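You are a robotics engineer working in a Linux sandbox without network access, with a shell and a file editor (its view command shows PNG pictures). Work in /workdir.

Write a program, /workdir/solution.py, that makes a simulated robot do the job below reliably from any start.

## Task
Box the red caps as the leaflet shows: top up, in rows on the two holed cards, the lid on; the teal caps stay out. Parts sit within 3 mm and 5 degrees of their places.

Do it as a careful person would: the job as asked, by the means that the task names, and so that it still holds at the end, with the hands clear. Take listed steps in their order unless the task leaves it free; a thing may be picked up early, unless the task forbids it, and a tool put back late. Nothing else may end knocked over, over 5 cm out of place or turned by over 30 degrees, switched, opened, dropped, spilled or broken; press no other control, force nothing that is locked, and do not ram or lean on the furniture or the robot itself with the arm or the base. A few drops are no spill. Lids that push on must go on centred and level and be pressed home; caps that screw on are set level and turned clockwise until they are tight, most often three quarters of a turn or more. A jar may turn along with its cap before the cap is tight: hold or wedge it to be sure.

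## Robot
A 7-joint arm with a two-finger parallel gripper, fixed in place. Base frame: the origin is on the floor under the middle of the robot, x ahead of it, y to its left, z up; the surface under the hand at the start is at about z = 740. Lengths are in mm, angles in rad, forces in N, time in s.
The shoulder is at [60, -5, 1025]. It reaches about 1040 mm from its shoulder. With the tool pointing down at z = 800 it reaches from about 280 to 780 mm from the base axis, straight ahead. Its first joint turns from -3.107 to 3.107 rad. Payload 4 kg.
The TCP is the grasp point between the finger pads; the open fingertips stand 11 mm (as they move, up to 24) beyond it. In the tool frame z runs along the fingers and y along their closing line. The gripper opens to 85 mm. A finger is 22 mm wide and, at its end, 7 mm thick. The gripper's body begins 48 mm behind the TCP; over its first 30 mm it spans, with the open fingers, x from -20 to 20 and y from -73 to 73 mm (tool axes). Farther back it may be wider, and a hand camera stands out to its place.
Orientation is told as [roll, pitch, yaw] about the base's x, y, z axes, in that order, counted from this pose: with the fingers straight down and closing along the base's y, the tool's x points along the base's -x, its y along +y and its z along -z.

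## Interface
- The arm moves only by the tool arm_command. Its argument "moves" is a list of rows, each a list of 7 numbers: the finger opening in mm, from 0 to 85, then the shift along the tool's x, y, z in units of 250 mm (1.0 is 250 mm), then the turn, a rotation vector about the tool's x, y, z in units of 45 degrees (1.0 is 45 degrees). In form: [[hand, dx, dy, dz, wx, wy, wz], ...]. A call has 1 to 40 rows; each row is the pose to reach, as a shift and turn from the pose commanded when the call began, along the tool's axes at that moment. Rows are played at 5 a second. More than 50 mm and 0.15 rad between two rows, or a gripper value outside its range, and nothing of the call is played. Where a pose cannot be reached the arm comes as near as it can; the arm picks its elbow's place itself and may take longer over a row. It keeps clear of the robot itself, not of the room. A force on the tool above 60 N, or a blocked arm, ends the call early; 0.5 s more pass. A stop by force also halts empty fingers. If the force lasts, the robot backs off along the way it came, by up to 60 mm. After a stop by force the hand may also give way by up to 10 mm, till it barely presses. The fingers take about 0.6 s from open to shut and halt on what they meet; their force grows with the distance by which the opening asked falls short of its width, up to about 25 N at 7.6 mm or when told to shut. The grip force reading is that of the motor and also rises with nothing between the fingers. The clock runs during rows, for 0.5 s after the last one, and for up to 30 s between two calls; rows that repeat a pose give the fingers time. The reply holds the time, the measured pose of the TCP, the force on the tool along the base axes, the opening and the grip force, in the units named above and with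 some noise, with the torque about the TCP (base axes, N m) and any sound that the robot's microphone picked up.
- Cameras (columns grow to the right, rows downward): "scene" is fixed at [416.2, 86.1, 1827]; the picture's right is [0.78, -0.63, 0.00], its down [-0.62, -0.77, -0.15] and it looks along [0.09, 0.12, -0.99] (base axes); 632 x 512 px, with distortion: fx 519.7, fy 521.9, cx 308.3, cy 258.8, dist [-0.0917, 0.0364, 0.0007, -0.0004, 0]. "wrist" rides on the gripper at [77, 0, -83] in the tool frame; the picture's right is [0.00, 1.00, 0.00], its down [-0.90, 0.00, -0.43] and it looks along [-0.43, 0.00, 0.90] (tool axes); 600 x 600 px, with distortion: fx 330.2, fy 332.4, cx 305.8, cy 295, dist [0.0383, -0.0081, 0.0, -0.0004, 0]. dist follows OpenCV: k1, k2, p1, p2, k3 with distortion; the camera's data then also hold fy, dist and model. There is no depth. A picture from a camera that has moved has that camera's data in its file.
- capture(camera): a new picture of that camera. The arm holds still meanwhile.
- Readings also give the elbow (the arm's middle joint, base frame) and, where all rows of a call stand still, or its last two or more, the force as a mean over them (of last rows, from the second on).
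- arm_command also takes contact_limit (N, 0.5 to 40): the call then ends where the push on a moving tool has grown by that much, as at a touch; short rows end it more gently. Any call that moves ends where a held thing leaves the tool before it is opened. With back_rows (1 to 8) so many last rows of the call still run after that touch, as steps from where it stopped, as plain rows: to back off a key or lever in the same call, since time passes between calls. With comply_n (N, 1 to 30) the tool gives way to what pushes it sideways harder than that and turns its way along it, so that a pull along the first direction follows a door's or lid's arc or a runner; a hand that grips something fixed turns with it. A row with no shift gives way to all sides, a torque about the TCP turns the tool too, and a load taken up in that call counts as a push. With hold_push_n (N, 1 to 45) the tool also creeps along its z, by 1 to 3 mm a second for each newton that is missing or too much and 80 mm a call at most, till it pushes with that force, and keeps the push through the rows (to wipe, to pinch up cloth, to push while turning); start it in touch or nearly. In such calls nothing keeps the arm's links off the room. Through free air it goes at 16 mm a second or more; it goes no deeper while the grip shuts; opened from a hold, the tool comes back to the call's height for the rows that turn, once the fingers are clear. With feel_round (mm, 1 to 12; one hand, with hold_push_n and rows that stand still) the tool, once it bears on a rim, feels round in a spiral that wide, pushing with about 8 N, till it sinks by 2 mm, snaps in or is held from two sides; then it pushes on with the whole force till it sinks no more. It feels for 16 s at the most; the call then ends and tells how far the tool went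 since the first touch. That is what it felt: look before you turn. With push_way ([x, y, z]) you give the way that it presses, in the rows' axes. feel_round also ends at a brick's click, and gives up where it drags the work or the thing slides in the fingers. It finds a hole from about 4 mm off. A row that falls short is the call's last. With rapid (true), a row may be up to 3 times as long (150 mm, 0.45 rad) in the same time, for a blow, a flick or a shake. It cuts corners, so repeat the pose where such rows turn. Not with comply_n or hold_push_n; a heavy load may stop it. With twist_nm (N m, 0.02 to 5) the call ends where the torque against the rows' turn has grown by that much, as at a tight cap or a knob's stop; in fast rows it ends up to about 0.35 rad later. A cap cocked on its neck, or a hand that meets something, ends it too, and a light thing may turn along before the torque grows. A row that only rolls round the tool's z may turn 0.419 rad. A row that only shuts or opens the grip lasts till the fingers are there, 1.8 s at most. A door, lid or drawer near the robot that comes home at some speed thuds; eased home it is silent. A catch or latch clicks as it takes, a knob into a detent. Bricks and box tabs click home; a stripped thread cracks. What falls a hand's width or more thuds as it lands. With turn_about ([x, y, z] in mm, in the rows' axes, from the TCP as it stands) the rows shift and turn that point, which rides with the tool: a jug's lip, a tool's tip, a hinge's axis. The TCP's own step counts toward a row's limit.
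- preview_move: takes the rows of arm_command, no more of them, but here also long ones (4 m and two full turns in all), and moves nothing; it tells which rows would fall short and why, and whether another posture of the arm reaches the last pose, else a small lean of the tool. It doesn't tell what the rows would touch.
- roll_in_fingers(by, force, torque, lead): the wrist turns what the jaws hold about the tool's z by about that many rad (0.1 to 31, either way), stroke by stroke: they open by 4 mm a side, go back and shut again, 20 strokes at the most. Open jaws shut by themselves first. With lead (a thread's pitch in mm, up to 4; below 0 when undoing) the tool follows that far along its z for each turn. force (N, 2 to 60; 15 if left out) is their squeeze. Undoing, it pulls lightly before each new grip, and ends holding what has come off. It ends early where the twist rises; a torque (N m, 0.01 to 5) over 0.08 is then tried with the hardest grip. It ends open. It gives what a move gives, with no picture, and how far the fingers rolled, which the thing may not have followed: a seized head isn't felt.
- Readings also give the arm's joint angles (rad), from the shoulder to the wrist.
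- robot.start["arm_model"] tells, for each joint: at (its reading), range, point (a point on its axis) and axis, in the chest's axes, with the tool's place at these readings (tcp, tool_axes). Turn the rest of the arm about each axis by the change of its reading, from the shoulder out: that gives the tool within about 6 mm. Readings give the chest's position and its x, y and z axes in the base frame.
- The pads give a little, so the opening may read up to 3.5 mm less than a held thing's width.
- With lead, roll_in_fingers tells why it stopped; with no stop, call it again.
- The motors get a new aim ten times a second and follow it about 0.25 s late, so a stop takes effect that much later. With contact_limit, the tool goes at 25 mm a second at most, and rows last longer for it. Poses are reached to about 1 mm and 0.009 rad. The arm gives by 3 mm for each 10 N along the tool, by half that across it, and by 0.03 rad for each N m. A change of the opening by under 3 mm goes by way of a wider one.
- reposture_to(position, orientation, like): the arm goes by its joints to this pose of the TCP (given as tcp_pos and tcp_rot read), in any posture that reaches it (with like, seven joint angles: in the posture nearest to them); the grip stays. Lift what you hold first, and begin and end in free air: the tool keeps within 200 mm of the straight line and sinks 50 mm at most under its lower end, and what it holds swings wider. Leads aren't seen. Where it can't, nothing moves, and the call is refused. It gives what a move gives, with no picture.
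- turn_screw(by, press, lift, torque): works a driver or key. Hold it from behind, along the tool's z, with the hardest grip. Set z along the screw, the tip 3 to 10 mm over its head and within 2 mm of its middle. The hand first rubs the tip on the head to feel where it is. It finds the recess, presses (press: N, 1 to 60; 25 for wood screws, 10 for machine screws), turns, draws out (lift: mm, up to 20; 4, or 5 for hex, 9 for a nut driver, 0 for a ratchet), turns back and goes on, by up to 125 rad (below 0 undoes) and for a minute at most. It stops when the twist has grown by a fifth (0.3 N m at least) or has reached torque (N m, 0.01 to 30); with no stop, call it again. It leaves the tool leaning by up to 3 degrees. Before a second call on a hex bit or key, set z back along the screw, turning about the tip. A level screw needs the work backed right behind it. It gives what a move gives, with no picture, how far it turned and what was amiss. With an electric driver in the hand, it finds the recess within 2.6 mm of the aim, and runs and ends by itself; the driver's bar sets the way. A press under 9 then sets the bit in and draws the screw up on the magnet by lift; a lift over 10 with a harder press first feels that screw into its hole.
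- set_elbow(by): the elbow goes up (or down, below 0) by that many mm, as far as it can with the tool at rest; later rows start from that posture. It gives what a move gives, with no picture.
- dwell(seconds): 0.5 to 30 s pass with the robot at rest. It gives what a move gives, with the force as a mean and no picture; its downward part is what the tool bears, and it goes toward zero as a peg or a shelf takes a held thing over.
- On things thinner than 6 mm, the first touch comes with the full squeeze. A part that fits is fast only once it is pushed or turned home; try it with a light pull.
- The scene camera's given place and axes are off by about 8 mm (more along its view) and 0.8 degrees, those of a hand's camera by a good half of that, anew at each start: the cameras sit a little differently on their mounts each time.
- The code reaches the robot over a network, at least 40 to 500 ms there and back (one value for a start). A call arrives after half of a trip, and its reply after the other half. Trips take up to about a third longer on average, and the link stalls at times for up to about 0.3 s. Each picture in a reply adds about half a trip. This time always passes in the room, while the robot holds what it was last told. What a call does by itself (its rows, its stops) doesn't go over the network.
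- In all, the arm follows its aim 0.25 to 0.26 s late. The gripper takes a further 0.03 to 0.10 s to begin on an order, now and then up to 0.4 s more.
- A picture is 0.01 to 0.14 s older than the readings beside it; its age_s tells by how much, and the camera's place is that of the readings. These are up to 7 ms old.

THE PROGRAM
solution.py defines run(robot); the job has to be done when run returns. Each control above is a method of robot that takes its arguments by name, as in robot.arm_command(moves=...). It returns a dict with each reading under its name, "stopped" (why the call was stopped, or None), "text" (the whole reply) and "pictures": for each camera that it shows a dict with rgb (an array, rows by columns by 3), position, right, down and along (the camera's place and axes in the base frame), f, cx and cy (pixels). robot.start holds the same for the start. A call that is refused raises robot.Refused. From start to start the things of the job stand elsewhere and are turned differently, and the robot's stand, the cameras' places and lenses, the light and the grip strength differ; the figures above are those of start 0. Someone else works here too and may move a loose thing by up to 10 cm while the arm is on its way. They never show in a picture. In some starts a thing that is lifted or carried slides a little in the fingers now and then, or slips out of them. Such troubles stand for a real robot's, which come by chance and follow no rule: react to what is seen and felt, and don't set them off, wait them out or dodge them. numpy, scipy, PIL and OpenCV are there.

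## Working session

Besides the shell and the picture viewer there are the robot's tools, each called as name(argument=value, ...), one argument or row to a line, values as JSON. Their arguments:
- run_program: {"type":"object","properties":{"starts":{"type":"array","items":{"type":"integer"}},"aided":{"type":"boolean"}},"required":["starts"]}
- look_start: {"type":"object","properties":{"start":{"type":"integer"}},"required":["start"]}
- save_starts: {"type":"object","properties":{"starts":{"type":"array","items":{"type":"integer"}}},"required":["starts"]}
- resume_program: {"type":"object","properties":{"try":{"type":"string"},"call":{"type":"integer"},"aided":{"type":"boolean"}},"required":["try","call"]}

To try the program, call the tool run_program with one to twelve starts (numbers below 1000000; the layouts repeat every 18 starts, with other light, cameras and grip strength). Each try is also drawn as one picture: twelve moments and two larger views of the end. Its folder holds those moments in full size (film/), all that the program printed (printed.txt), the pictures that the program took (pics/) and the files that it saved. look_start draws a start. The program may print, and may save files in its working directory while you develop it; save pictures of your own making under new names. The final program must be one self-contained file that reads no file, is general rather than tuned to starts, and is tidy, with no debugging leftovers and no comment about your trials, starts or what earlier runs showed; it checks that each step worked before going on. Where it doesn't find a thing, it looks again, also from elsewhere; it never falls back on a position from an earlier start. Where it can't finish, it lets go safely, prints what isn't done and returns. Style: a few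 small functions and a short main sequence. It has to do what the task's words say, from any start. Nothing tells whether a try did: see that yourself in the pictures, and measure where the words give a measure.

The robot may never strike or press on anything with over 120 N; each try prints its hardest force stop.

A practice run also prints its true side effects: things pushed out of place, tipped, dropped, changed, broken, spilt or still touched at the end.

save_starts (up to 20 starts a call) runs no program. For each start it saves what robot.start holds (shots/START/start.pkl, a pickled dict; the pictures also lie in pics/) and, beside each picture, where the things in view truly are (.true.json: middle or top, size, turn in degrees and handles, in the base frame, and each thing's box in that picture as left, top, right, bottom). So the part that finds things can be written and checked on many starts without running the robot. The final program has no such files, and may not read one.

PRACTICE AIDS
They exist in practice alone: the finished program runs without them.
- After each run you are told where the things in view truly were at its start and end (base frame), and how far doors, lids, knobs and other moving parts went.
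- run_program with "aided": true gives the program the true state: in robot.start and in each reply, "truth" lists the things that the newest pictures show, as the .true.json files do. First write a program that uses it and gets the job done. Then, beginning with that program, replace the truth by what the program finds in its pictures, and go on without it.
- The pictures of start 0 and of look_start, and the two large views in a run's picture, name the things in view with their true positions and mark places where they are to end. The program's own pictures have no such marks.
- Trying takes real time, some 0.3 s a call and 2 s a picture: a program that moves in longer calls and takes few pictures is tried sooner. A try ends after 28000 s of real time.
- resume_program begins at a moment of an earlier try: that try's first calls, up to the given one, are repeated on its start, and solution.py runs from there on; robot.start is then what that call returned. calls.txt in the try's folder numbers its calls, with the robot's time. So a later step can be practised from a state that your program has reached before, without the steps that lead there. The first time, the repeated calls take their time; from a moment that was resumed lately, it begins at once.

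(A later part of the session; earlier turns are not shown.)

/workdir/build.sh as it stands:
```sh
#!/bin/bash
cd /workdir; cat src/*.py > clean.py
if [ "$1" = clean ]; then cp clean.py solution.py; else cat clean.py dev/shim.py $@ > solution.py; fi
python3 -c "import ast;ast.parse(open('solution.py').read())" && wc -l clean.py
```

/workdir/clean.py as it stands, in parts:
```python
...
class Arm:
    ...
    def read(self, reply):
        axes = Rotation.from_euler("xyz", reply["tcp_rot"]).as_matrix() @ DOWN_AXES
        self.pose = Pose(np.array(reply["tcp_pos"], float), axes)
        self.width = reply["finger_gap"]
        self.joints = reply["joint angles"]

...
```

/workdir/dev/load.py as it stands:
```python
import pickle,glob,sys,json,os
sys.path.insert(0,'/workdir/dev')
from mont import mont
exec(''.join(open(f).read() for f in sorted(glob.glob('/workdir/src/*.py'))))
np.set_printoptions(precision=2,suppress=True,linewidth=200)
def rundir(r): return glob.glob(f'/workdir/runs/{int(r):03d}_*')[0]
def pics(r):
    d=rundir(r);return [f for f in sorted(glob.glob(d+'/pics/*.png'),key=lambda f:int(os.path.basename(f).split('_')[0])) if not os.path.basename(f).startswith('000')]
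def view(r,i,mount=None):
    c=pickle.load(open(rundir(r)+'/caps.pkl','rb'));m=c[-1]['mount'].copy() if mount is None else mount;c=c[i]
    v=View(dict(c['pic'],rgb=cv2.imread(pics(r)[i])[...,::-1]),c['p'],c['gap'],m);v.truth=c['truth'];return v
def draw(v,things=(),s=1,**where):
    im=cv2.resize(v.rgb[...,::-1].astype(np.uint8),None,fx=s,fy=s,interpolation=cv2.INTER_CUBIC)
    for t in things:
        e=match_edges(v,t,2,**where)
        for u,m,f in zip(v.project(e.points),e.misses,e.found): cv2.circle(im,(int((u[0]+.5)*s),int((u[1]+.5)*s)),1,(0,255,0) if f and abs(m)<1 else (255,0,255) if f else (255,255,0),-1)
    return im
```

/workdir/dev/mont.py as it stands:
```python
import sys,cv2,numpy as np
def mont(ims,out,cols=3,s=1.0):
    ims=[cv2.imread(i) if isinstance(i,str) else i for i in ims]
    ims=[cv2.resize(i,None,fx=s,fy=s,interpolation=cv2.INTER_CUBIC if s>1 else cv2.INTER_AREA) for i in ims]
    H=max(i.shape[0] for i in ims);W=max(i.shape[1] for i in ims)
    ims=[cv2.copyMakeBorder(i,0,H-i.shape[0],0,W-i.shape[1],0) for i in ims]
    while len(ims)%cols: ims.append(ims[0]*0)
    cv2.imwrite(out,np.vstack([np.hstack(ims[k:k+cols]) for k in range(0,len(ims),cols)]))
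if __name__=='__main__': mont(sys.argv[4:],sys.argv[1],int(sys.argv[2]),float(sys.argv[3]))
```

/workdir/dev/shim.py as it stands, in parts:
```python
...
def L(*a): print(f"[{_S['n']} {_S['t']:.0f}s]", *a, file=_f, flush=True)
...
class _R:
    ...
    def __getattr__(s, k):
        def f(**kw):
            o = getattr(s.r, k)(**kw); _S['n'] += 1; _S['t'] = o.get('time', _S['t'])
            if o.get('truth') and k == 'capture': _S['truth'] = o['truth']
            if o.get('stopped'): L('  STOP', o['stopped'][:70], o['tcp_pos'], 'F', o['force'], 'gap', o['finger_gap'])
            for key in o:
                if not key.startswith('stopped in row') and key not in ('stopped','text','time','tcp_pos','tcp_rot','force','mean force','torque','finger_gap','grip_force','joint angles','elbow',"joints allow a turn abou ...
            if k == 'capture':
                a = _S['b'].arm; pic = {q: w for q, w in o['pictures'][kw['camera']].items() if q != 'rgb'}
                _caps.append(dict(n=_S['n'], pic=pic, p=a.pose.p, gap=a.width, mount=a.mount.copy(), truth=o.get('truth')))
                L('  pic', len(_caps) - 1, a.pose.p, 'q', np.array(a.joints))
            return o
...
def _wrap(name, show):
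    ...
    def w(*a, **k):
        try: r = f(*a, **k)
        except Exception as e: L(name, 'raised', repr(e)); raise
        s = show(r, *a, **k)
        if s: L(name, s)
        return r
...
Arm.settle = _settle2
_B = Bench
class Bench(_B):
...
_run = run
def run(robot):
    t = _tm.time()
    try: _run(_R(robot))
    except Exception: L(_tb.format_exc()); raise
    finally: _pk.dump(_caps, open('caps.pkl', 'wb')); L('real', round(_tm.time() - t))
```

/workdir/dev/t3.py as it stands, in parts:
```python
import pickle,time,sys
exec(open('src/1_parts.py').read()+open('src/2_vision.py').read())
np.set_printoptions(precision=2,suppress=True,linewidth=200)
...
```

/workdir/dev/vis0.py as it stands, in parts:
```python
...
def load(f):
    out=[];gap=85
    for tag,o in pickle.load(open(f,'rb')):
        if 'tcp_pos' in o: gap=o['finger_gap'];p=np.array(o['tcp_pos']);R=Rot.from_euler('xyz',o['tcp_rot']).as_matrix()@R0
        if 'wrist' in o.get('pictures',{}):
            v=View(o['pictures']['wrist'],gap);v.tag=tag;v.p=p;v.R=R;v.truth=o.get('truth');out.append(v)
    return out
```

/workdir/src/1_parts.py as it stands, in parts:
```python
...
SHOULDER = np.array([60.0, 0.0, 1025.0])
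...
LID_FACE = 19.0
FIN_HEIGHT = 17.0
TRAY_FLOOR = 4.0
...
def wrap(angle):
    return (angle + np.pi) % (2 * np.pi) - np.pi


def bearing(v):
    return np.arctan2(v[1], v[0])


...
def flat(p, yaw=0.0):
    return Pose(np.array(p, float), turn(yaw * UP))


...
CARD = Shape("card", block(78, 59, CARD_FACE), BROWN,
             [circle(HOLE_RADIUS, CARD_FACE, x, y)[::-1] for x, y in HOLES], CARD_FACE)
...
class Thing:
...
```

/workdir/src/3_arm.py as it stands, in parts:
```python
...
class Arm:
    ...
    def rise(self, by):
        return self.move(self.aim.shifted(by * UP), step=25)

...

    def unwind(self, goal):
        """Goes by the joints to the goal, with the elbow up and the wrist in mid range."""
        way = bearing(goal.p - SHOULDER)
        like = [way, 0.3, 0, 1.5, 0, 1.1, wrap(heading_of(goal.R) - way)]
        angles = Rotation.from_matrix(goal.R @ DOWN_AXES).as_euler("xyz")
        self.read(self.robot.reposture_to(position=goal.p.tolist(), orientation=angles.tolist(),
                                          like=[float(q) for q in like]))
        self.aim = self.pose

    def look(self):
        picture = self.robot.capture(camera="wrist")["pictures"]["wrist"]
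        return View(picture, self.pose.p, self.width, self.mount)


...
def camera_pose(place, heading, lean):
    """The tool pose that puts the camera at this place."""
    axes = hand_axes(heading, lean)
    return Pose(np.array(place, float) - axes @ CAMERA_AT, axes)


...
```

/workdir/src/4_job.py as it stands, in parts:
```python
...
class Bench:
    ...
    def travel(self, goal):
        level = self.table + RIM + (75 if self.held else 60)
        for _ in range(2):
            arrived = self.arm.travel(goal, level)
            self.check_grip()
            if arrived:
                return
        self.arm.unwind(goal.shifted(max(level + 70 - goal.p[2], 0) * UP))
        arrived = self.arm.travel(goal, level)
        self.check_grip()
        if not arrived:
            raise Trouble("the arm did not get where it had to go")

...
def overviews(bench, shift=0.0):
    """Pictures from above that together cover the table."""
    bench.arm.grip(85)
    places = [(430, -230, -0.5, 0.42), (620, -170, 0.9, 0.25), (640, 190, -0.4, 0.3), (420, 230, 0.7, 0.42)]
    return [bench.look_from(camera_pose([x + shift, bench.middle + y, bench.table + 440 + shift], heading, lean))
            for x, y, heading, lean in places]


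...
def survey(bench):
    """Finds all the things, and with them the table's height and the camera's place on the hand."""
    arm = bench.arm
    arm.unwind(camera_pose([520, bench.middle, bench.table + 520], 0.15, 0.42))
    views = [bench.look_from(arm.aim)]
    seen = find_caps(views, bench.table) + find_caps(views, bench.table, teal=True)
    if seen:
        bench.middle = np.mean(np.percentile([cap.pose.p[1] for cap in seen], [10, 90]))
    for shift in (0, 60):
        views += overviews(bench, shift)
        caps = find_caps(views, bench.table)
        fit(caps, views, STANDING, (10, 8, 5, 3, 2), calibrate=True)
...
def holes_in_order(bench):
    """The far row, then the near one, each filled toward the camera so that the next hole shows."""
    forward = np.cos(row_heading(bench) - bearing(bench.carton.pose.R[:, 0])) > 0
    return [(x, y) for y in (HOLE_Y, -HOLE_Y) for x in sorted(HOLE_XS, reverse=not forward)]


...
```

run_program(
  starts=[0,1,2,3],
  aided=true,
)

```text
start 0: the program ran to its end; ended at 185 s after 103 calls; force stops 0; side effects: cb cap is still touched; picture: runs/006_start0/film.png
truly, at the start (base frame, mm): cap carton middle [578.0, 199.0, 767.0], turned -88.0 degrees; holed card middle [753.0, 420.0, 752.0], turned -90.0 degrees; drained cap middle [406.0, 285.0, 750.0], turned -3.0 degrees; drained cap middle [454.0, 145.0, 750.0], turned -42.0 degrees; drained cap middle [643.0, 440.0, 754.0], turned -115.0 degrees; drained cap middle [377.0, 349.0, 750.0], turned -172.0 degrees; drained cap middle [377.0, 475.0, 750.0], turned -73.0 degrees; drained cap middle [636.0, 561.0, 750.0], turned -30.0 degrees; drained cap middle [519.0, 506.0, 750.0], turned 137.0 degrees; drained cap middle [874.0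, 419.0, 750.0], turned -174.0 degrees; holed card middle [747.0, 0.0, 752.0], turned -91.0 degrees; drained cap middle [617.0, -101.0, 754.0], turned 48.0 degrees; drained cap middle [375.0, -50.0, 750.0], turned -12.0 degrees; drained cap middle [453.0, -1.0, 750.0], turned -119.0 degrees; drained cap middle [379.0, 112.0, 750.0], turned 16.0 degrees; drained cap middle [411.0, -160.0, 750.0], turned 179.0 degrees
truly, at the end (base frame, mm): cap carton middle [579.0, 198.0, 767.0], turned -88.0 degrees; holed card middle [753.0, 420.0, 752.0], turned -90.0 degrees; drained cap middle [607.0, 178.0, 757.0], turned -3.0 degrees; drained cap middle [608.0, 144.0, 757.0], turned -43.0 degrees; drained cap middle [643.0, 440.0, 754.0], turned -115.0 degrees; drained cap middle [377.0, 349.0, 750.0], turned -172.0 degrees; drained cap middle [377.0, 475.0, 750.0], turned -73.0 degrees; drained cap middle [636.0, 561.0, 750.0], turned -30.0 degrees; drained cap middle [519.0, 506.0, 750.0], turned 137.0 degrees; drained cap middle [874.0, 419.0, 750.0], turned -174.0 degrees; holed card middle [580.0, 198.0, 756.0], turned -88.0 degrees; drained cap middle [617.0, -101.0, 754.0], turned 48.0 degrees; drained cap middle [375.0, -50.0, 750.0], turned -12.0 degrees; drained cap middle [453.0, -1.0, 750.0], turned -119.0 degrees; drained cap middle [605.0, 189.0, 824.0], turned 16.0 degrees; drained cap middle [411.0, -160.0, 750.0], turned 179.0 degrees
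Not done: Trouble('the cap is not seen in the fingers')

start 1: the program ran to its end; ended at 291 s after 168 calls; force stops 0; side effects: cb cap is still touched; picture: runs/006_start1/film.png
truly, at the start (base frame, mm): cap carton middle [621.0, 63.0, 767.0], turned 94.0 degrees; holed card middle [800.0, 268.0, 752.0], turned -94.0 degrees; drained cap middle [561.0, 265.0, 754.0], turned -91.0 degrees; drained cap middle [734.0, 467.0, 750.0], turned 39.0 degrees; drained cap middle [476.0, -2.0, 750.0], turned -33.0 degrees; drained cap middle [402.0, 113.0, 750.0], turned 133.0 degrees; drained cap middle [408.0, 221.0, 750.0], turned 49.0 degrees; drained cap middle [679.0, 298.0, 754.0], turned -121.0 degrees; drained cap middle [612.0, 483.0, 750.0], turned -39.0 degrees; drained cap middle [347.0, 237.0, 750.0], turned 42.0 degrees; holed card middle [798.0, -121.0, 752.0], turned -90.0 degrees; drained cap middle [477.0, 136.0, 750.0], turned -40.0 degrees; drained cap middle [516.0, -224.0, 750.0], turned -159.0 degrees; drained cap middle [363.0, -103.0, 750.0], turned 69.0 degrees; drained cap middle [639.0, -280.0, 750.0], turned -47.0 degrees; drained cap middle [455.0, -216.0, 750.0], turned 166.0 degrees
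truly, at the end (base frame, mm): cap carton middle [621.0, 62.0, 767.0], turned 93.0 degrees; holed card middle [800.0, 268.0, 752.0], turned -94.0 degrees; drained cap middle [645.0, 84.0, 757.0], turned -91.0 degrees; drained cap middle [734.0, 467.0, 750.0], turned 39.0 degrees; drained cap middle [651.0, 9.0, 757.0], turned -33.0 degrees; drained cap middle [596.0, 41.0, 757.0], turned 50.0 degrees; drained cap middle [679.0, 298.0, 754.0], turned -121.0 degrees; drained cap middle [612.0, 483.0, 750.0], turned -39.0 degrees; drained cap middle [347.0, 237.0, 750.0], turned 42.0 degrees; holed card middle [620.0, 62.0, 756.0], turned -87.0 degrees; drained cap middle [647.0, 44.0, 757.0], turned -41.0 degrees; drained cap middle [596.0, 50.0, 824.0], turned 69.0 degrees; drained cap middle [639.0, -280.0, 750.0], turned -47.0 degrees; drained cap middle [455.0, -216.0, 750.0], turned 166.0 degrees; drained cap middle [636.0, -69.0, 754.0], turned -143.0 degrees; drained cap middle [643.0, 119.0, 757.0], turned 22.0 degrees
Not done: Trouble('the cap is not seen in the fingers')

start 2: the program ran to its end; ended at 664 s after 408 calls; force stops 0; side effects: cb cap is still touched; picture: runs/006_start2/film.png
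truly, at the start (base frame, mm): cap carton middle [555.0, 179.0, 767.0], turned -91.0 degrees; holed card middle [760.0, 400.0, 752.0], turned -90.0 degrees; drained cap middle [398.0, 399.0, 750.0], turned -10.0 degrees; drained cap middle [475.0, 459.0, 750.0], turned 162.0 degrees; drained cap middle [538.0, 519.0, 750.0], turned -34.0 degrees; drained cap middle [563.0, 424.0, 754.0], turned -110.0 degrees; drained cap middle [439.0, 169.0, 750.0], turned -158.0 degrees; drained cap middle [409.0, 345.0, 750.0], turned 3.0 degrees; drained cap middle [637.0, 389.0, 754.0], turned -171.0 degrees; drained cap middle [634.0, 339.0, 754.0], turned -131.0 degrees; holed card middle [757.0, -35.0, 752.0], turned -88.0 degrees; drained cap middle [430.0, 56.0, 750.0], turned 60.0 degrees; drained cap middle [354.0, 41.0, 750.0], turned 57.0 degrees; drained cap middle [431.0, -138.0, 750.0], turned -154.0 degrees; drained cap middle [642.0, -99.0, 754.0], turned 1.0 degrees; drained cap middle [445.0, -65.0, 750.0], turned 2.0 degrees
truly, at the end (base frame, mm): cap carton middle [557.0, 180.0, 767.0], turned -92.0 degrees; holed card middle [557.0, 181.0, 779.0], turned -91.0 degrees; drained cap middle [583.0, 159.0, 780.0], turned -11.0 degrees; drained cap middle [532.0, 203.0, 780.0], turned 72.0 degrees; drained cap middle [529.0, 170.0, 823.0], turned -94.0 degrees; drained cap middle [584.0, 235.0, 780.0], turned -154.0 degrees; drained cap middle [584.0, 200.0, 780.0], turned 1.0 degrees; drained cap middle [581.0, 125.0, 780.0], turned 2.0 degrees; drained cap middle [531.0, 160.0, 780.0], turned -6.0 degrees; drained cap middle [530.0, 126.0, 780.0], turned 131.0 degrees; carton lid middle [732.0, 178.0, 760.0], turned -83.0 degrees; drained cap middle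 [581.0, 339.0, 754.0], turned 109.0 degrees; drained cap middle [526.0, -31.0, 754.0], turned -49.0 degrees; draining tray middle [579.0, -30.0, 746.0], turned -89.0 degrees; draining tray middle [583.0, 392.0, 746.0], turned -91.0 degrees; cap packing leaflet middle [934.0, 180.0, 873.0], turned -90.0 degrees
Not done: Trouble('the cap is not seen in the fingers')

start 3: the program ran to its end; ended at 503 s after 302 calls; force stops 0; side effects: cb cap is still touched; picture: runs/006_start3/film.png
truly, at the start (base frame, mm): cap carton middle [622.0, 60.0, 767.0], turned -92.0 degrees; holed card middle [812.0, 289.0, 752.0], turned -89.0 degrees; drained cap middle [749.0, 440.0, 750.0], turned 96.0 degrees; drained cap middle [606.0, 309.0, 754.0], turned -29.0 degrees; drained cap middle [573.0, 245.0, 754.0], turned -10.0 degrees; drained cap middle [444.0, 237.0, 750.0], turned 149.0 degrees; drained cap middle [501.0, 289.0, 750.0], turned 59.0 degrees; drained cap middle [677.0, 304.0, 754.0], turned -99.0 degrees; drained cap middle [465.0, 140.0, 750.0], turned -104.0 degrees; drained cap middle [489.0, 359.0, 750.0], turned 89.0 degrees; holed card middle [801.0, -109.0, 752.0], turned -83.0 degrees; drained cap middle [422.0, -91.0, 750.0], turned 0.0 degrees; drained cap middle [459.0, -15.0, 750.0], turned 52.0 degrees; drained cap middle [460.0, 89.0, 750.0], turned 91.0 degrees; drained cap middle [671.0, -283.0, 750.0], turned 93.0 degrees; drained cap middle [664.0, -202.0, 754.0], turned -57.0 degrees
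truly, at the end (base frame, mm): cap carton middle [620.0, 60.0, 767.0], turned -93.0 degrees; holed card middle [621.0, 60.0, 779.0], turned -92.0 degrees; drained cap middle [749.0, 440.0, 750.0], turned 96.0 degrees; drained cap middle [644.0, 3.0, 780.0], turned 58.0 degrees; drained cap middle [644.0, 50.0, 825.0], turned -39.0 degrees; drained cap middle [489.0, 359.0, 750.0], turned 89.0 degrees; drained cap middle [671.0, -283.0, 750.0], turned 93.0 degrees; drained cap middle [646.0, 39.0, 780.0], turned -57.0 degrees; drained cap middle [492.0, -257.0, 750.0], turned -142.0 degrees; drained cap middle [519.0, -327.0, 750.0], turned -16.0 degrees; carton lid middle [778.0, 87.0, 760.0], turned -89.0 degrees; draining tray middle [625.0, -135.0, 746.0], turned -90.0 degrees; drained cap middle [624.0, 242.0, 754.0], turned 110.0 degrees; drained cap middle [572.0, -135.0, 754.0], turned -50.0 degrees; draining tray middle [625.0, 295.0, 746.0], turned -90.0 degrees; cap packing leaflet middle [990.0, 96.0, 873.0], turned -91.0 degrees
Not done: Trouble('the cap is not seen in the fingers')
```

```bash
cd /workdir && for s in 0 1 2 3; do echo == $s; tail -12 runs/006_start$s/dbg.txt | cut -c1-200; done; python3 - <<'E'
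import glob,sys
sys.path.insert(0,'dev')
from mont import mont
mont([sorted(glob.glob(f'runs/006_start{s}/pics/*wrist.png'))[-1] for s in range(4)],'v/a.png',2,1.0)
E
```

```text
== 0
[97 175s]   pic 17 [379.3 112.8 826.3] q [ 0.3  0.4 -0.   2.2 -0.   0.5  1.3]
[97 175s] refit cap True ag 1.00 [378.6 111.8 740. ] r[ 0.  0. -1.] true [379.0, 112.0, 750.0] 16.0 tilt 0
[98 178s]   settle 1.0 [ 0.5  0.8 -0.1][ 4  2 -3]
[100 180s] close_on True cap err [-0.   0.  -0.4] w 29.6 head 92 lean 0
[103 185s]   pic 18 [605.3 188.6 849. ] q [ 0.3  0.8  0.   1.3 -0.   1.1  1.3]
[103 185s] refit carton True ag 0.92 [579.3 198.3 740.5] r[  0.   -0.  -87.6] true [579.0, 198.0, 767.0] -88.0 tilt 0
[103 185s] refit card True ag 0.95 [579.5 197.9 744.8] r[  0.    0.1 -87.8] true [580.0, 198.0, 756.0] -88.0 tilt 0
[103 185s] measure_card True [0.3 0.1 4.4] r[ 0.   0.1 -0.1]
[103 185s] refit cap False ag 0.54 [605.4 188.3 813.9] r[-0.4 -0.1 -0.9] true [605.0, 189.0, 824.0] 16.0 tilt 0
[103 185s] measure_grip raised Trouble('the cap is not seen in the fingers')
[103 185s] seat_cap raised Trouble('the cap is not seen in the fingers')
[103 185s] real 303
== 1
[162 281s]   pic 29 [ 362.4 -103.   825.5] q [-0.2  0.4  0.2  2.2 -0.2  0.5  2.1]
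[162 281s] refit cap True ag 1.00 [ 362.9 -103.   739.2] r[ 0.   0.  -1.5] true [363.0, -103.0, 750.0] 69.0 tilt 0
[163 283s]   settle 1.0 [0.2 0.1 0.2][2 0 2]
[165 286s] close_on True cap err [ 0.1 -0.2 -0.4] w 30.2 head 93 lean 0
[168 291s]   pic 30 [596.   50.  847.9] q [ 0.2  0.7  0.2  1.5 -0.2  1.   1.7]
[168 291s] refit carton True ag 0.99 [620.8  62.6 739.9] r[  0.    0.  -86.5] true [621.0, 62.0, 767.0] 93.0 tilt 0
[168 291s] refit card True ag 0.90 [620.6  62.3 744.4] r[  0.1   0.1 -86.6] true [620.0, 62.0, 756.0] -87.0 tilt 0
[168 291s] measure_card True [ 0.3 -0.2  4.5] r[ 0.1  0.1 -0.1]
[168 291s] refit cap False ag 0.53 [596.   50.2 812.8] r[-0.  -0.1 -1.5] true [596.0, 50.0, 824.0] 69.0 tilt 0
[168 291s] measure_grip raised Trouble('the cap is not seen in the fingers')
[168 291s] seat_cap raised Trouble('the cap is not seen in the fingers')
[168 291s] real 463
== 2
[401 654s]   pic 65 [409.5 179.8 826.1] q [ 0.2  0.6 -0.4  2.   0.3  0.7  0.8]
[401 654s] refit cap True ag 1.00 [409.  179.5 739.5] r[ -0.4  -0.1 -63.1] true [409.0, 180.0, 750.0] -94.0 tilt 0
[403 657s]   settle 1.0 [ 0.1 -1.2 -0.8][3 0 1] > [-0.1 -0.1  0.6][3 0 1]
[405 660s] close_on True cap err [-0.4  0.4 -0.3] w 28.9 head 88 lean 0
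[408 664s]   pic 66 [529.2 170.7 847.3] q [ 0.1  0.7 -0.4  1.6  0.3  0.9  0.9]
[408 664s] refit carton True ag 1.00 [557.  180.2 739.8] r[ -0.   -0.  -91.6] true [557.0, 180.0, 767.0] -92.0 tilt 0
[408 664s] refit card True ag 0.86 [557.  180.6 768. ] r[ -0.    0.1 -91.6] true [557.0, 181.0, 779.0] -91.0 tilt 0
[408 664s] measure_card True [-0.3 -0.  28.2] r[-0.   0.1  0.1]
[408 664s] refit cap False ag 0.52 [529.5 170.3 812.1] r[ -0.4  -0.1 -63.2] true [529.0, 170.0, 823.0] -94.0 tilt 0
[408 664s] measure_grip raised Trouble('the cap is not seen in the fingers')
[408 664s] seat_cap raised Trouble('the cap is not seen in the fingers')
[408 664s] real 1006
== 3
[296 492s]   pic 45 [678.  305.1 828.3] q [ 0.6  1.1  0.4  0.7 -0.4  1.4  0.2]
[296 492s] refit cap True ag 0.81 [676.5 303.5 742.7] r[ 0.  -0.   1.1] true [677.0, 304.0, 754.0] -99.0 tilt 0
[297 494s]   settle 1.0 [0.  0.4 0.3][1 0 4]
[299 498s] close_on True cap err [-1.2  0.8 -0.5] w 30.5 head 27 lean 0
[302 503s]   pic 46 [643.5  48.6 848.1] q [ 0.2  0.8  0.2  1.3 -0.2  1.1  1.6]
[302 503s] refit carton True ag 1.00 [620.2  59.8 740. ] r[  0.    0.  -92.5] true [620.0, 60.0, 767.0] -93.0 tilt 0
[302 503s] refit card True ag 0.95 [620.5  60.4 768.3] r[  0.    0.1 -92.5] true [621.0, 60.0, 779.0] -92.0 tilt 0
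[302 503s] measure_card True [-0.6  0.3 28.3] r[0.  0.1 0.1]
[302 503s] refit cap False ag 0.36 [644.8  49.3 813.1] r[-0.1 -0.1 60.8] true [644.0, 50.0, 825.0] -39.0 tilt 0
[302 503s] measure_grip raised Trouble('the cap is not seen in the fingers')
[302 503s] seat_cap raised Trouble('the cap is not seen in the fingers')
[302 503s] real 790
```

View /workdir/v/a.png

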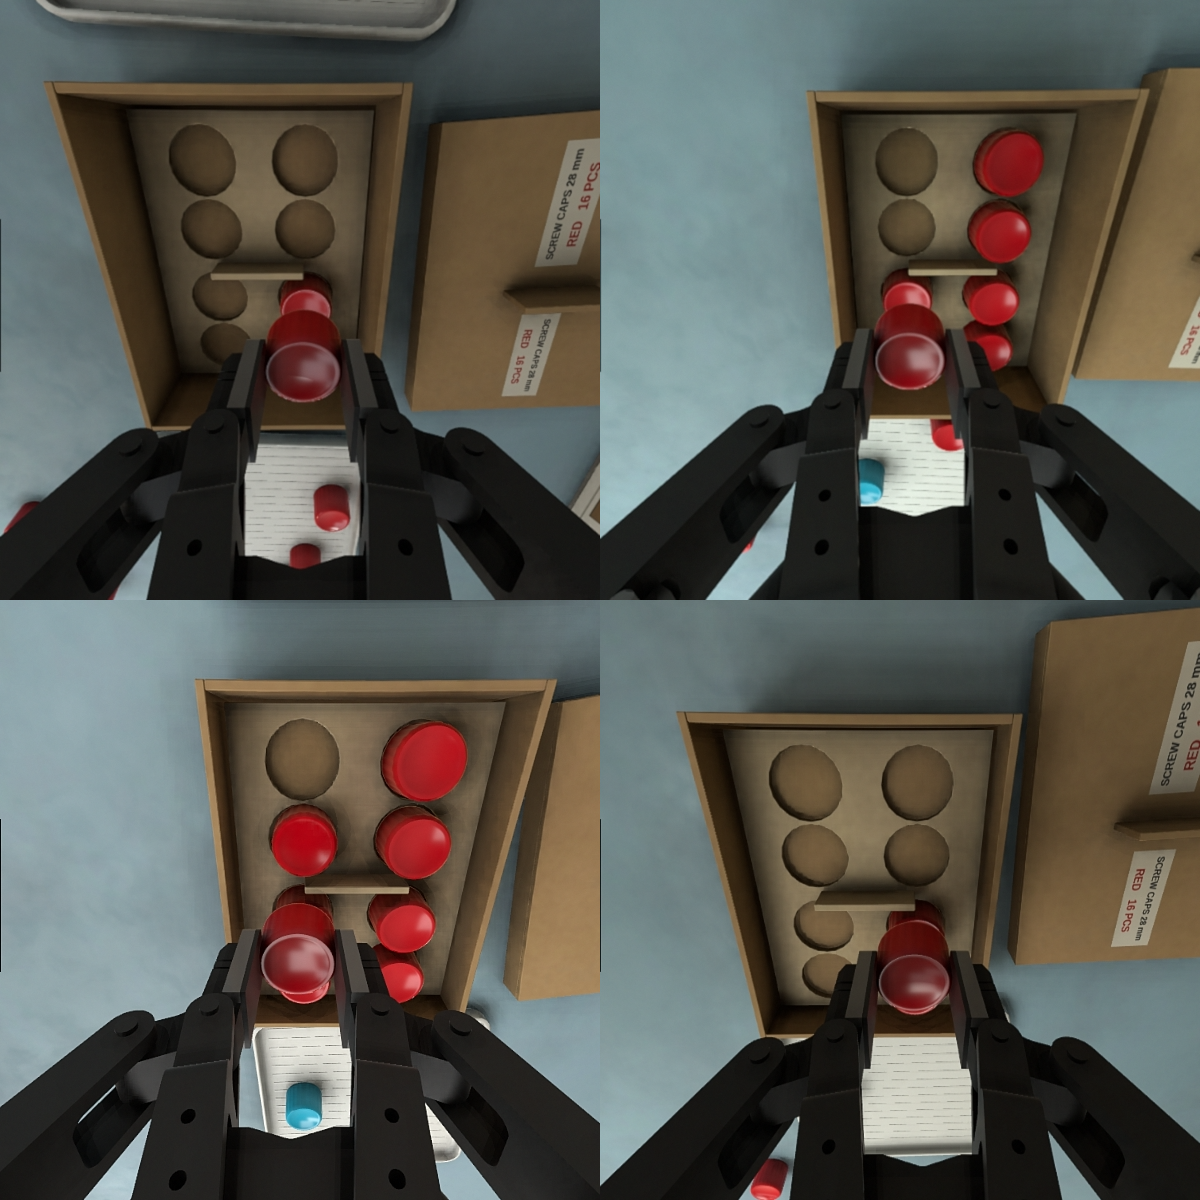

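```bash
cd /workdir && grep -hE "SEATED|set_down|close_on|put_aside|relocate|recount|KEY|False|lay_card" runs/006_start2/dbg.txt | cut -c1-150; echo; grep -hE "SEATED|put_aside|relocate|recount|KEY|False|lay_card|survey" runs/006_start[13]/dbg.txt | cut -c1-150
```

```text
[31 76s] refit card False ag 0.39 [757.  -35.4 740.1] r[ 0.  0. 92.]
[39 91s]   KEY out of reach, approached as far as the arm can row 9 (row 9: joint 1 at its end (1 is at the shoulder); short by 19.0 mm and 0.052 rad)
[40 92s]   KEY out of reach, approached as far as the arm can row 1 (row 1: joint 1 at its end (1 is at the shoulder); short by 31.0 mm and 0.087 rad)
[47 105s] relocate done; caps 16
[55 124s] close_on True card err [ 0.3 -0.1 -0.8] w 3.9 head 3 lean 0
[65 140s] set_down True err [ 0.6 -0.4  0.1] card
[69 147s] lay_card done; caps 16
[76 159s] close_on True cap err [-0.5 -0.   0. ] w 29.8 head 135 lean 0
[84 173s] set_down True err [ 0.3  0.2 -0.3] cap
[88 177s] seat_cap SEATED 1 (55.5, 26.0) off [0.2 0.2 6.8]
[95 188s] close_on True cap err [-0.3  0.1  0.8] w 29.2 head 90 lean 0
[103 201s] set_down True err [-0.6 -0.1 -0.1] cap
[107 206s] seat_cap SEATED 2 (20.5, 26.0) off [ 0.7 -0.8  6.8]
[114 216s] close_on True cap err [ 1.6 -1.   0.3] w 29.5 head 90 lean 0
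[121 229s] set_down True err [ 0.5  0.2 -0.9] cap
[125 233s] seat_cap SEATED 3 (-20.5, 26.0) off [ 0.4 -0.3  6.9]
[132 244s] close_on True cap err [ 0.2 -0.4  0.1] w 29.2 head 119 lean 0
[141 258s] set_down True err [ 0.6  0.2 -0.1] cap
[145 263s] seat_cap SEATED 4 (-55.5, 26.0) off [ 1.3 -0.8  7. ]
[153 276s] close_on True cap err [ 0.  -0.2  0.7] w 30.6 head 89 lean 0
[162 290s] set_down True err [ 0.8  0.3 -0.1] cap
[166 295s] seat_cap SEATED 5 (55.5, -26.0) off [0.2 1.3 6.8]
[174 307s] close_on True cap err [-0.4  0.1  0.1] w 29.8 head 88 lean 0
[186 325s] set_down True err [ 0.1  0.3 -0.6] cap
[190 329s] seat_cap SEATED 6 (20.5, -26.0) off [ 0.5 -0.9  6.8]
[198 342s] close_on True cap err [-0.1  0.6 -0.1] w 30.4 head 88 lean 0
[207 356s] set_down True err [-0.2  0.5  0.1] cap
[211 360s] seat_cap SEATED 7 (-20.5, -26.0) off [ 0.8 -0.1  6.8]
[219 372s] close_on True cap err [ 0.  -0.2 -0.1] w 29.8 head 88 lean 0
[227 386s] set_down True err [ 0.1  0.2 -0.1] cap
[231 390s] seat_cap SEATED 8 (-55.5, -26.0) off [1.5 0.4 6.9]
[240 405s] close_on True card err [-0.4  0.7 -0.3] w 4.1 head 0 lean 22
[249 420s] set_down True err [0.3 0.1 0. ] card
[253 427s] lay_card done; caps 8
[260 437s] close_on True cap err [-1.1 -0.1  0.2] w 30.2 head 88 lean 0
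[267 449s] set_down True err [-0.4  0.4 -0.9] cap
[271 453s] seat_cap SEATED 9 (55.5, 26.0) off [-0.1  0.1 30.5]
[278 464s] close_on True cap err [ 0.2 -0.5  0.2] w 30.0 head 88 lean 0
[285 476s] set_down True err [ 0.2 -0.6 -0.8] cap
[289 480s] seat_cap SEATED 10 (20.5, 26.0) off [-0.1  0.2 30.6]
[296 490s] close_on True cap err [ 0.7 -0.1  0.2] w 30.3 head 88 lean 0
[303 502s] set_down True err [ 0.  -0.2  0.1] cap
[307 506s] seat_cap SEATED 11 (-20.5, 26.0) off [-0.1  0.  30.6]
[314 517s] close_on True cap err [ 0.3 -0.2 -0.6] w 30.0 head 88 lean 0
[321 529s] set_down True err [-0.1  0.3 -0.5] cap
[325 534s] seat_cap SEATED 12 (-55.5, 26.0) off [-0.2 -0.7 30.7]
[332 545s] close_on True cap err [ 0.9 -0.3 -0. ] w 29.9 head 88 lean 0
[341 559s] set_down True err [ 0.4 -0.  -0.7] cap
[345 563s] seat_cap SEATED 13 (55.5, -26.0) off [-1.3  1.1 30.5]
[352 574s] close_on True cap err [0.1 0.1 0.2] w 30.4 head 88 lean 0
[359 586s] set_down True err [ 0.3 -0.5 -0.7] cap
[363 590s] seat_cap SEATED 14 (20.5, -26.0) off [-0.3  0.7 30.5]
[370 603s] close_on True cap err [-0.6  1.   0.5] w 30.3 head 178 lean 0
[383 623s] set_down True err [ 0.5 -0.2 -3.6] cap
[387 627s] seat_cap SEATED 15 (-20.5, -26.0) off [-1.3  1.2 30.6]
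[394 638s] close_on True cap err [ 0.1  0.7 -0.3] w 30.3 head 88 lean 10
[397 647s] put_aside done; caps 1
[405 660s] close_on True cap err [-0.4  0.4 -0.3] w 28.9 head 88 lean 0
[408 664s] refit cap False ag 0.52 [529.5 170.3 812.1] r[ -0.4  -0.1 -63.2] true [529.0, 170.0, 823.0] -94.0 tilt 0

[27 68s] survey mount [ -1.6   0.7 -10.2] [-8.3  2.2  3.7] table 740.3 caps 16 others 4
[45 102s] lay_card done; caps 16
[64 131s] seat_cap SEATED 1 (55.5, 26.0) off [-0.2 -0.3  6.8]
[83 160s] seat_cap SEATED 2 (20.5, 26.0) off [ 0.1 -1.2  6.9]
[103 190s] seat_cap SEATED 3 (-20.5, 26.0) off [ 0.9 -0.9  7. ]
[121 219s] seat_cap SEATED 4 (-55.5, 26.0) off [ 0.5 -0.9  7. ]
[139 246s] seat_cap SEATED 5 (55.5, -26.0) off [0.  0.2 6.8]
[158 275s] seat_cap SEATED 6 (20.5, -26.0) off [-0.9  0.4  6.8]
[168 291s] refit cap False ag 0.53 [596.   50.2 812.8] r[-0.  -0.1 -1.5] true [596.0, 50.0, 824.0] 69.0 tilt 0
[27 71s] survey mount [-3.4 -6.4 -7.9] [0.7 2.7 0.6] table 740.3 caps 16 others 4
[49 110s] lay_card done; caps 16
[70 142s] seat_cap SEATED 1 (55.5, 26.0) off [-0.3 -1.2  7.1]
[90 173s] seat_cap SEATED 2 (20.5, 26.0) off [ 0.5 -1.7  7.2]
[105 198s] set_down False err [0.8 0.5 4.2] cap
[121 220s] seat_cap SEATED 3 (-20.5, 26.0) off [ 1.1 -0.1  7.3]
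[141 251s] seat_cap SEATED 4 (-55.5, 26.0) off [ 1.2 -1.1  7.4]
[161 283s] seat_cap SEATED 5 (55.5, -26.0) off [ 0.8 -0.8  7.1]
[185 318s] seat_cap SEATED 6 (20.5, -26.0) off [0.6 0.5 7.1]
[208 353s] seat_cap SEATED 7 (-20.5, -26.0) off [1.1 0.3 7.2]
[228 385s] seat_cap SEATED 8 (-55.5, -26.0) off [1.6 1.2 7.2]
[250 422s] lay_card done; caps 8
[270 453s] seat_cap SEATED 9 (55.5, 26.0) off [-0.7 -0.3 30.6]
[292 486s] seat_cap SEATED 10 (20.5, 26.0) off [-1.  -0.  30.6]
[302 503s] refit cap False ag 0.36 [644.8  49.3 813.1] r[-0.1 -0.1 60.8] true [644.0, 50.0, 825.0] -39.0 tilt 0
```

```bash
cd /workdir && grep -h "settle 0" runs/006_start[23]/dbg.txt | sed 's/\[ */[/g; s/  */ /g' | cut -c1-260 | head -40
```

```text
[62 134s] settle 0.6 [0.5 -0.5 1.1][-3 3 1] > [0.5 -0.6 -0. ][-3 3 1] > [0.2 0.4 -0.3][-3 3 1]
[64 138s] settle 0.6 [-0.4 -0.5 -0. ][-3 3 1] > [-0.3 -0.5 0.1][-3 3 1]
[82 170s] settle 0.65 [-0.7 -0.2 0.1][-1 -1 3] > [0.5 0.1 0.1][-1 -1 3]
[83 171s] settle 0.65 [0.5 0.1 0.3][-1 -1 3]
[101 199s] settle 0.65 [-0.7 -0.4 -0.3][4 0 1] > [0.2 0.2 0.2][-1 2 -6]
[102 200s] settle 0.65 [-0.6 -0.2 0.1][-1 2 -6]
[119 226s] settle 0.65 [-0. 0.2 0. ][2 0 3]
[120 227s] settle 0.65 [0.1 0.2 0.2][3 -2 3]
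[139 256s] settle 0.65 [0.1 -0.7 0.1][0 0 -1] > [-0.3 0.4 0.2][0 0 -1]
[140 257s] settle 0.65 [0.1 -0.6 0.4][0 0 -1]
[159 286s] settle 0.65 [-1. -0. 0.5][-1 -4 0] > [0.3 -0.1 -0.6][-2 5 0]
[161 289s] settle 0.65 [-0.6 -0.4 -0.1][-2 3 0] > [0.1 -0.2 -0.3][0 -4 0]
[182 320s] settle 0.65 [-0.7 0.1 -0.1][-1 5 4] > [-0.7 0. 0.1][3 -4 4] > [0.7 -0.6 -0.1][-1 5 -5] > [-0.1 0.4 -0.4][3 -4 4]
[185 323s] settle 0.65 [-0.9 0.2 0. ][-1 5 4] > [0.2 -0.8 -0.2][2 -2 4] > [-0.3 0.4 -0.2][2 -4 -5]
[205 353s] settle 0.65 [-0.2 0.8 -0.3][-1 4 4] > [0.3 -0.6 -0.2][-2 2 -5] > [-0. 0.5 -0.3][-1 3 4]
[206 354s] settle 0.65 [-0. 0.5 -0.2][-1 3 4]
[224 382s] settle 0.65 [0.5 0.2 0. ][-4 0 -3]
[226 384s] settle 0.65 [0.6 0.2 0.3][-4 0 -3] > [-0.5 -0.1 -0.8][-4 0 -3]
[247 416s] settle 0.6 [-0.5 -1. -0.3][3 3 2] > [0.2 -0.6 -0.2][3 3 2] > [0.1 0.2 -0.2][-5 -1 3]
[248 418s] settle 0.6 [0. 0.2 0.3][3 3 3]
[265 446s] settle 0.65 [-0.5 0.1 0.4][1 -3 -3]
[266 447s] settle 0.65 [-0.4 0.1 0.6][1 -3 -3]
[283 472s] settle 0.65 [-0. -0.1 0.5][3 0 2]
[284 474s] settle 0.65 [-0. -0.1 0.6][3 0 2]
[301 499s] settle 0.65 [0.1 -0.2 0.3][1 -3 0]
[302 500s] settle 0.65 [0.2 -0.2 0.6][1 -3 0]
[319 526s] settle 0.65 [0.1 0.3 -0.3][-1 5 -1]
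[320 528s] settle 0.65 [0.2 0.4 0. ][-1 5 -1]
[339 556s] settle 0.65 [-0.2 -0.3 0.1][0 -2 3]
[340 557s] settle 0.65 [-0.1 -0.3 0.4][0 -2 3]
[357 583s] settle 0.65 [0.3 -0.5 -0.4][2 -4 0]
[358 584s] settle 0.65 [0.3 -0.5 -0. ][2 -4 0]
[378 616s] settle 0.65 [-0.4 0.8 -0.1][-1 0 -1] > [-0.3 0.8 0.1][-1 0 -1] > [-0.2 -0.4 -0.2][-1 0 -1]
[382 621s] settle 0.65 [-0.3 0.7 0.2][-1 0 -1] > [-0.3 0.7 0.2][-1 0 -1] > [0. -0.4 -1. ][-1 0 -1] > [0.1 -0.3 0.2][-1 0 -1]
[42 98s] settle 0.6 [-0.7 1.9 0.7][5 -1 -2] > [0.1 0.7 -0.1][5 -1 -2] > [-0.2 -0.4 -0.2][5 -1 -2]
[44 102s] settle 0.6 [0.7 -0.5 0.7][5 -1 -2] > [-0.4 -0.2 -0.4][5 -1 -2]
[64 135s] settle 0.65 [0.1 0.8 -0.4][0 -3 2] > [-0.3 -0.5 -0.2][2 5 1]
[65 136s] settle 0.65 [-0.2 -0.4 0.1][2 4 1]
[83 164s] settle 0.65 [-0.4 0.1 0.7][-2 3 1]
[85 167s] settle 0.65 [0.6 -0.3 0.7][-2 3 1] > [-0.1 0.1 -0.3][-2 3 1]
```

```bash
cd /workdir && grep -vE "^    " runs/006_start2/dbg.txt | sed -n '1,32p' | cut -c1-170; cat > /tmp/a.py <<'E'
exec(open('/workdir/dev/load.py').read())
import load
E
sed -i 's#^def rundir(r):.*#def rundir(r): return glob.glob(f"/workdir/runs/{int(r):03d}_*")[0] if isinstance(r,int) else f"/workdir/runs/{r[0]:03d}_start{r[1]}"#' dev/load.py
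cat > /tmp/a.py <<'E'
exec(open('/workdir/dev/load.py').read())
r=(6,2)
v=view(r,8)
print([ (t['name'],t['centre'],t['yaw']) for t in v.truth if 'card' in t['name']])
mont([draw(v,[Thing(CARD,flat([757,-35.4,740.1],np.radians(92)))]),pics(r)[13]],'v/a.png',2)
E
python3 /tmp/a.py
```

```text
[4 9s]   pic 0 [ 484.    74.5 1152.7] q [ 0.3 -0.   0.1  1.6  0.   1.1 -0. ]
[8 14s]   pic 1 [ 398.   -45.6 1071.7] q [ 0.1 -0.2  0.1  2.   0.3  1.  -0.7]
[11 18s]   pic 2 [ 586.4  -45.3 1079.1] q [-0.1  0.4  0.3  1.2 -0.3  1.4  1.2]
[14 22s]   pic 3 [ 594.9  375.9 1077.8] q [ 0.9  0.8  0.6  0.6 -0.2  1.6 -0.9]
[17 26s]   pic 4 [ 392.6  372.7 1073.9] q [ 1.2  0.2  0.3  1.7  0.   0.9 -0.1]
[20 57s]   pic 5 [558.  149.5 895.7] q [ 0.3  0.6 -0.   1.5  0.   1.   1.4]
[23 60s]   pic 6 [565.8  98.4 859.8] q [-0.3  0.8 -0.3  1.5 -0.4  1.1  2. ]
[27 68s]   pic 7 [540.2 207.1 895.5] q [ 0.9  0.8  0.9  1.5 -0.6  1.2 -1. ]
[27 68s] survey mount [ 2.2  2.9 -2.6] [ 4.6  6.6 -2.1] table 740.1 caps 16 others 4
[31 76s]   pic 8 [756.6 -34.3 827.5] q [ 0.1  1.2  0.5  0.6 -0.5  1.4  0.2]
[31 76s] refit card False ag 0.39 [757.  -35.4 740.1] r[ 0.  0. 92.]
[35 83s]   pic 9 [ 397.7  -33.8 1070.5] q [ 0.9 -0.2  0.6  2.   0.5  1.  -1. ]
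[38 88s]   pic 10 [ 586.6  -32.5 1079.6] q [ 2.3 -0.7  1.8  1.3  0.6  1.5  0.6]
[39 91s]   KEY out of reach, approached as far as the arm can row 9 (row 9: joint 1 at its end (1 is at the shoulder); short by 19.0 mm and 0.052 rad)
[40 92s]   KEY out of reach, approached as far as the arm can row 1 (row 1: joint 1 at its end (1 is at the shoulder); short by 31.0 mm and 0.087 rad)
[44 101s]   pic 11 [ 595.7  388.3 1077.6] q [ 0.9  0.9  0.5  0.5 -0.1  1.7 -1. ]
[47 105s]   pic 12 [ 392.5  384.  1072.4] q [ 1.1  0.2  0.2  1.6  0.   0.9 -0.2]
[47 105s] relocate done; caps 16
[51 117s]   pic 13 [750.2  -6.9 830.4] q [ 0.1  1.1  0.4  0.6 -0.3  1.4  0.2]
[51 117s] refit card True ag 1.00 [747.9  -6.3 740.2] r[ 0.  -0.  92.5] true [748.0, -6.0, 752.0] -87.0 tilt 0
[53 121s]   settle 1.0 [ 1.4 -0.4  1.9][-2  5  3] > [ 0.7 -0.2  0.4][-2  5  3]
[55 124s] close_on True card err [ 0.3 -0.1 -0.8] w 3.9 head 3 lean 0
[58 129s]   pic 14 [507.  177.4 842.4] q [ 0.6  0.7  0.4  1.7 -0.3  0.9 -0.1]
[58 129s] refit card True ag 0.83 [506.8 177.2 810.2] r[ 0.2  0.2 90. ] true [507.0, 177.0, 821.0] -90.0 tilt 0
[58 129s] measure_grip [-0.2  0.  32.2] r[-179.8    0.1  -90. ]
[58 129s] refit carton True ag 0.97 [554.5 179.3 740. ] r[  0.   -0.  -90.6] true [555.0, 179.0, 767.0] -91.0 tilt 0
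[62 134s]   settle 0.6 [ 0.5 -0.5  1.1][-3  3  1] > [ 0.5 -0.6 -0. ][-3  3  1] > [ 0.2  0.4 -0.3][-3  3  1]
[64 138s]   settle 0.6 [-0.4 -0.5 -0. ][-3  3  1] > [-0.3 -0.5  0.1][-3  3  1]
[65 140s]   STOP stopped in row 7: the force on the tool changed by as much as was aske [555.2, 179.0, 776.5] F [-0.7, -0.8, 0.7] gap 3.9
[65 140s] set_down True err [ 0.6 -0.4  0.1] card
[69 147s]   pic 15 [554.5 144.6 880.3] q [ 0.3  0.6 -0.   1.5  0.   1.   1.3]
[69 147s] refit carton True ag 1.00 [554.4 179.2 739.9] r[  0.   -0.  -90.5] true [555.0, 179.0, 767.0] -91.0 tilt 0
[('holed card', [760.0, 400.0, 752.0], -90.0), ('holed card', [748.0, -6.0, 752.0], -87.0)]
```

View /workdir/v/a.png

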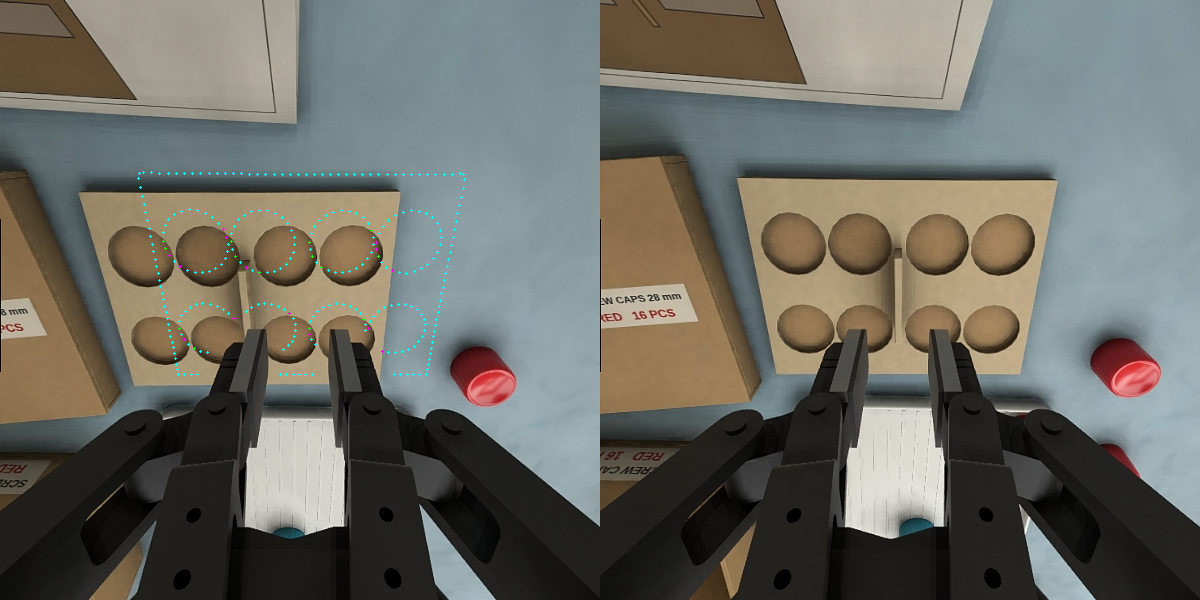

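```bash
cd /workdir && python3 - <<'E'
def sub(f,a,b):
    s=open(f).read(); assert a in s,(f,a); open(f,'w').write(s.replace(a,b))
sub('src/4_job.py','reverse=not forward','reverse=bool(forward)')
sub('src/4_job.py','[(430, -230, -0.5, 0.42), (620, -170, 0.9, 0.25), (640, 190, -0.4, 0.3), (420, 230, 0.7, 0.42)]','[(520, -270, -0.5, 0.1), (640, -170, 0.9, 0.25), (640, 190, -0.4, 0.3), (490, 280, 0.7, 0.15)]')
sub('src/4_job.py','camera_pose([520, bench.middle, bench.table + 520], 0.15, 0.42)','camera_pose([610, bench.middle, bench.table + 500], 0.15, 0.3)')
sub('src/4_job.py','''            if arrived:
                return
''','''            if arrived and not self.arm.wound():
                return
''')
sub('src/3_arm.py','''    def unwind(self''','''    def wound(self):
        """Whether the shoulder or the wrist has drifted toward the end of its range."""
        q = self.joints
        return abs(wrap(q[0] - bearing(self.pose.p - SHOULDER))) > 1.5 or abs(q[4]) > 1.8

    def unwind(self''')
sub('src/1_parts.py','FIN_HEIGHT = 17.0','FIN_HEIGHT = 21.0')
s=open('dev/shim.py').read()
s=s.replace("    try: _run(_R(robot))\n","""    try:
        _run(_R(robot))
        if _S.get('slip'): _S['b'].arm.rise(50); _S['b'].arm.look(); overviews(_S['b']); L([(x['name'], x['centre'], x['tilt']) for x in _S['truth'] or [] if x['tilt']])
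""")
s=s.replace("except Exception as e: L(name, 'raised', repr(e)); raise","except Exception as e: L(name, 'raised', repr(e)); _S['slip'] = isinstance(e, Slipped); raise")
s=s.replace("_B = Bench","_wrap('take_by_fin', lambda *a: '')\n_B = Bench")
s=s.replace("            if k == 'capture':\n                a =","            if k == 'reposture_to': L('  REPOSTURE from', np.array(_S['b'].arm.joints))\n            if k == 'capture':\n                a =")
open('dev/shim.py','w').write(s)
E
./build.sh
```

```text
929 clean.py
```

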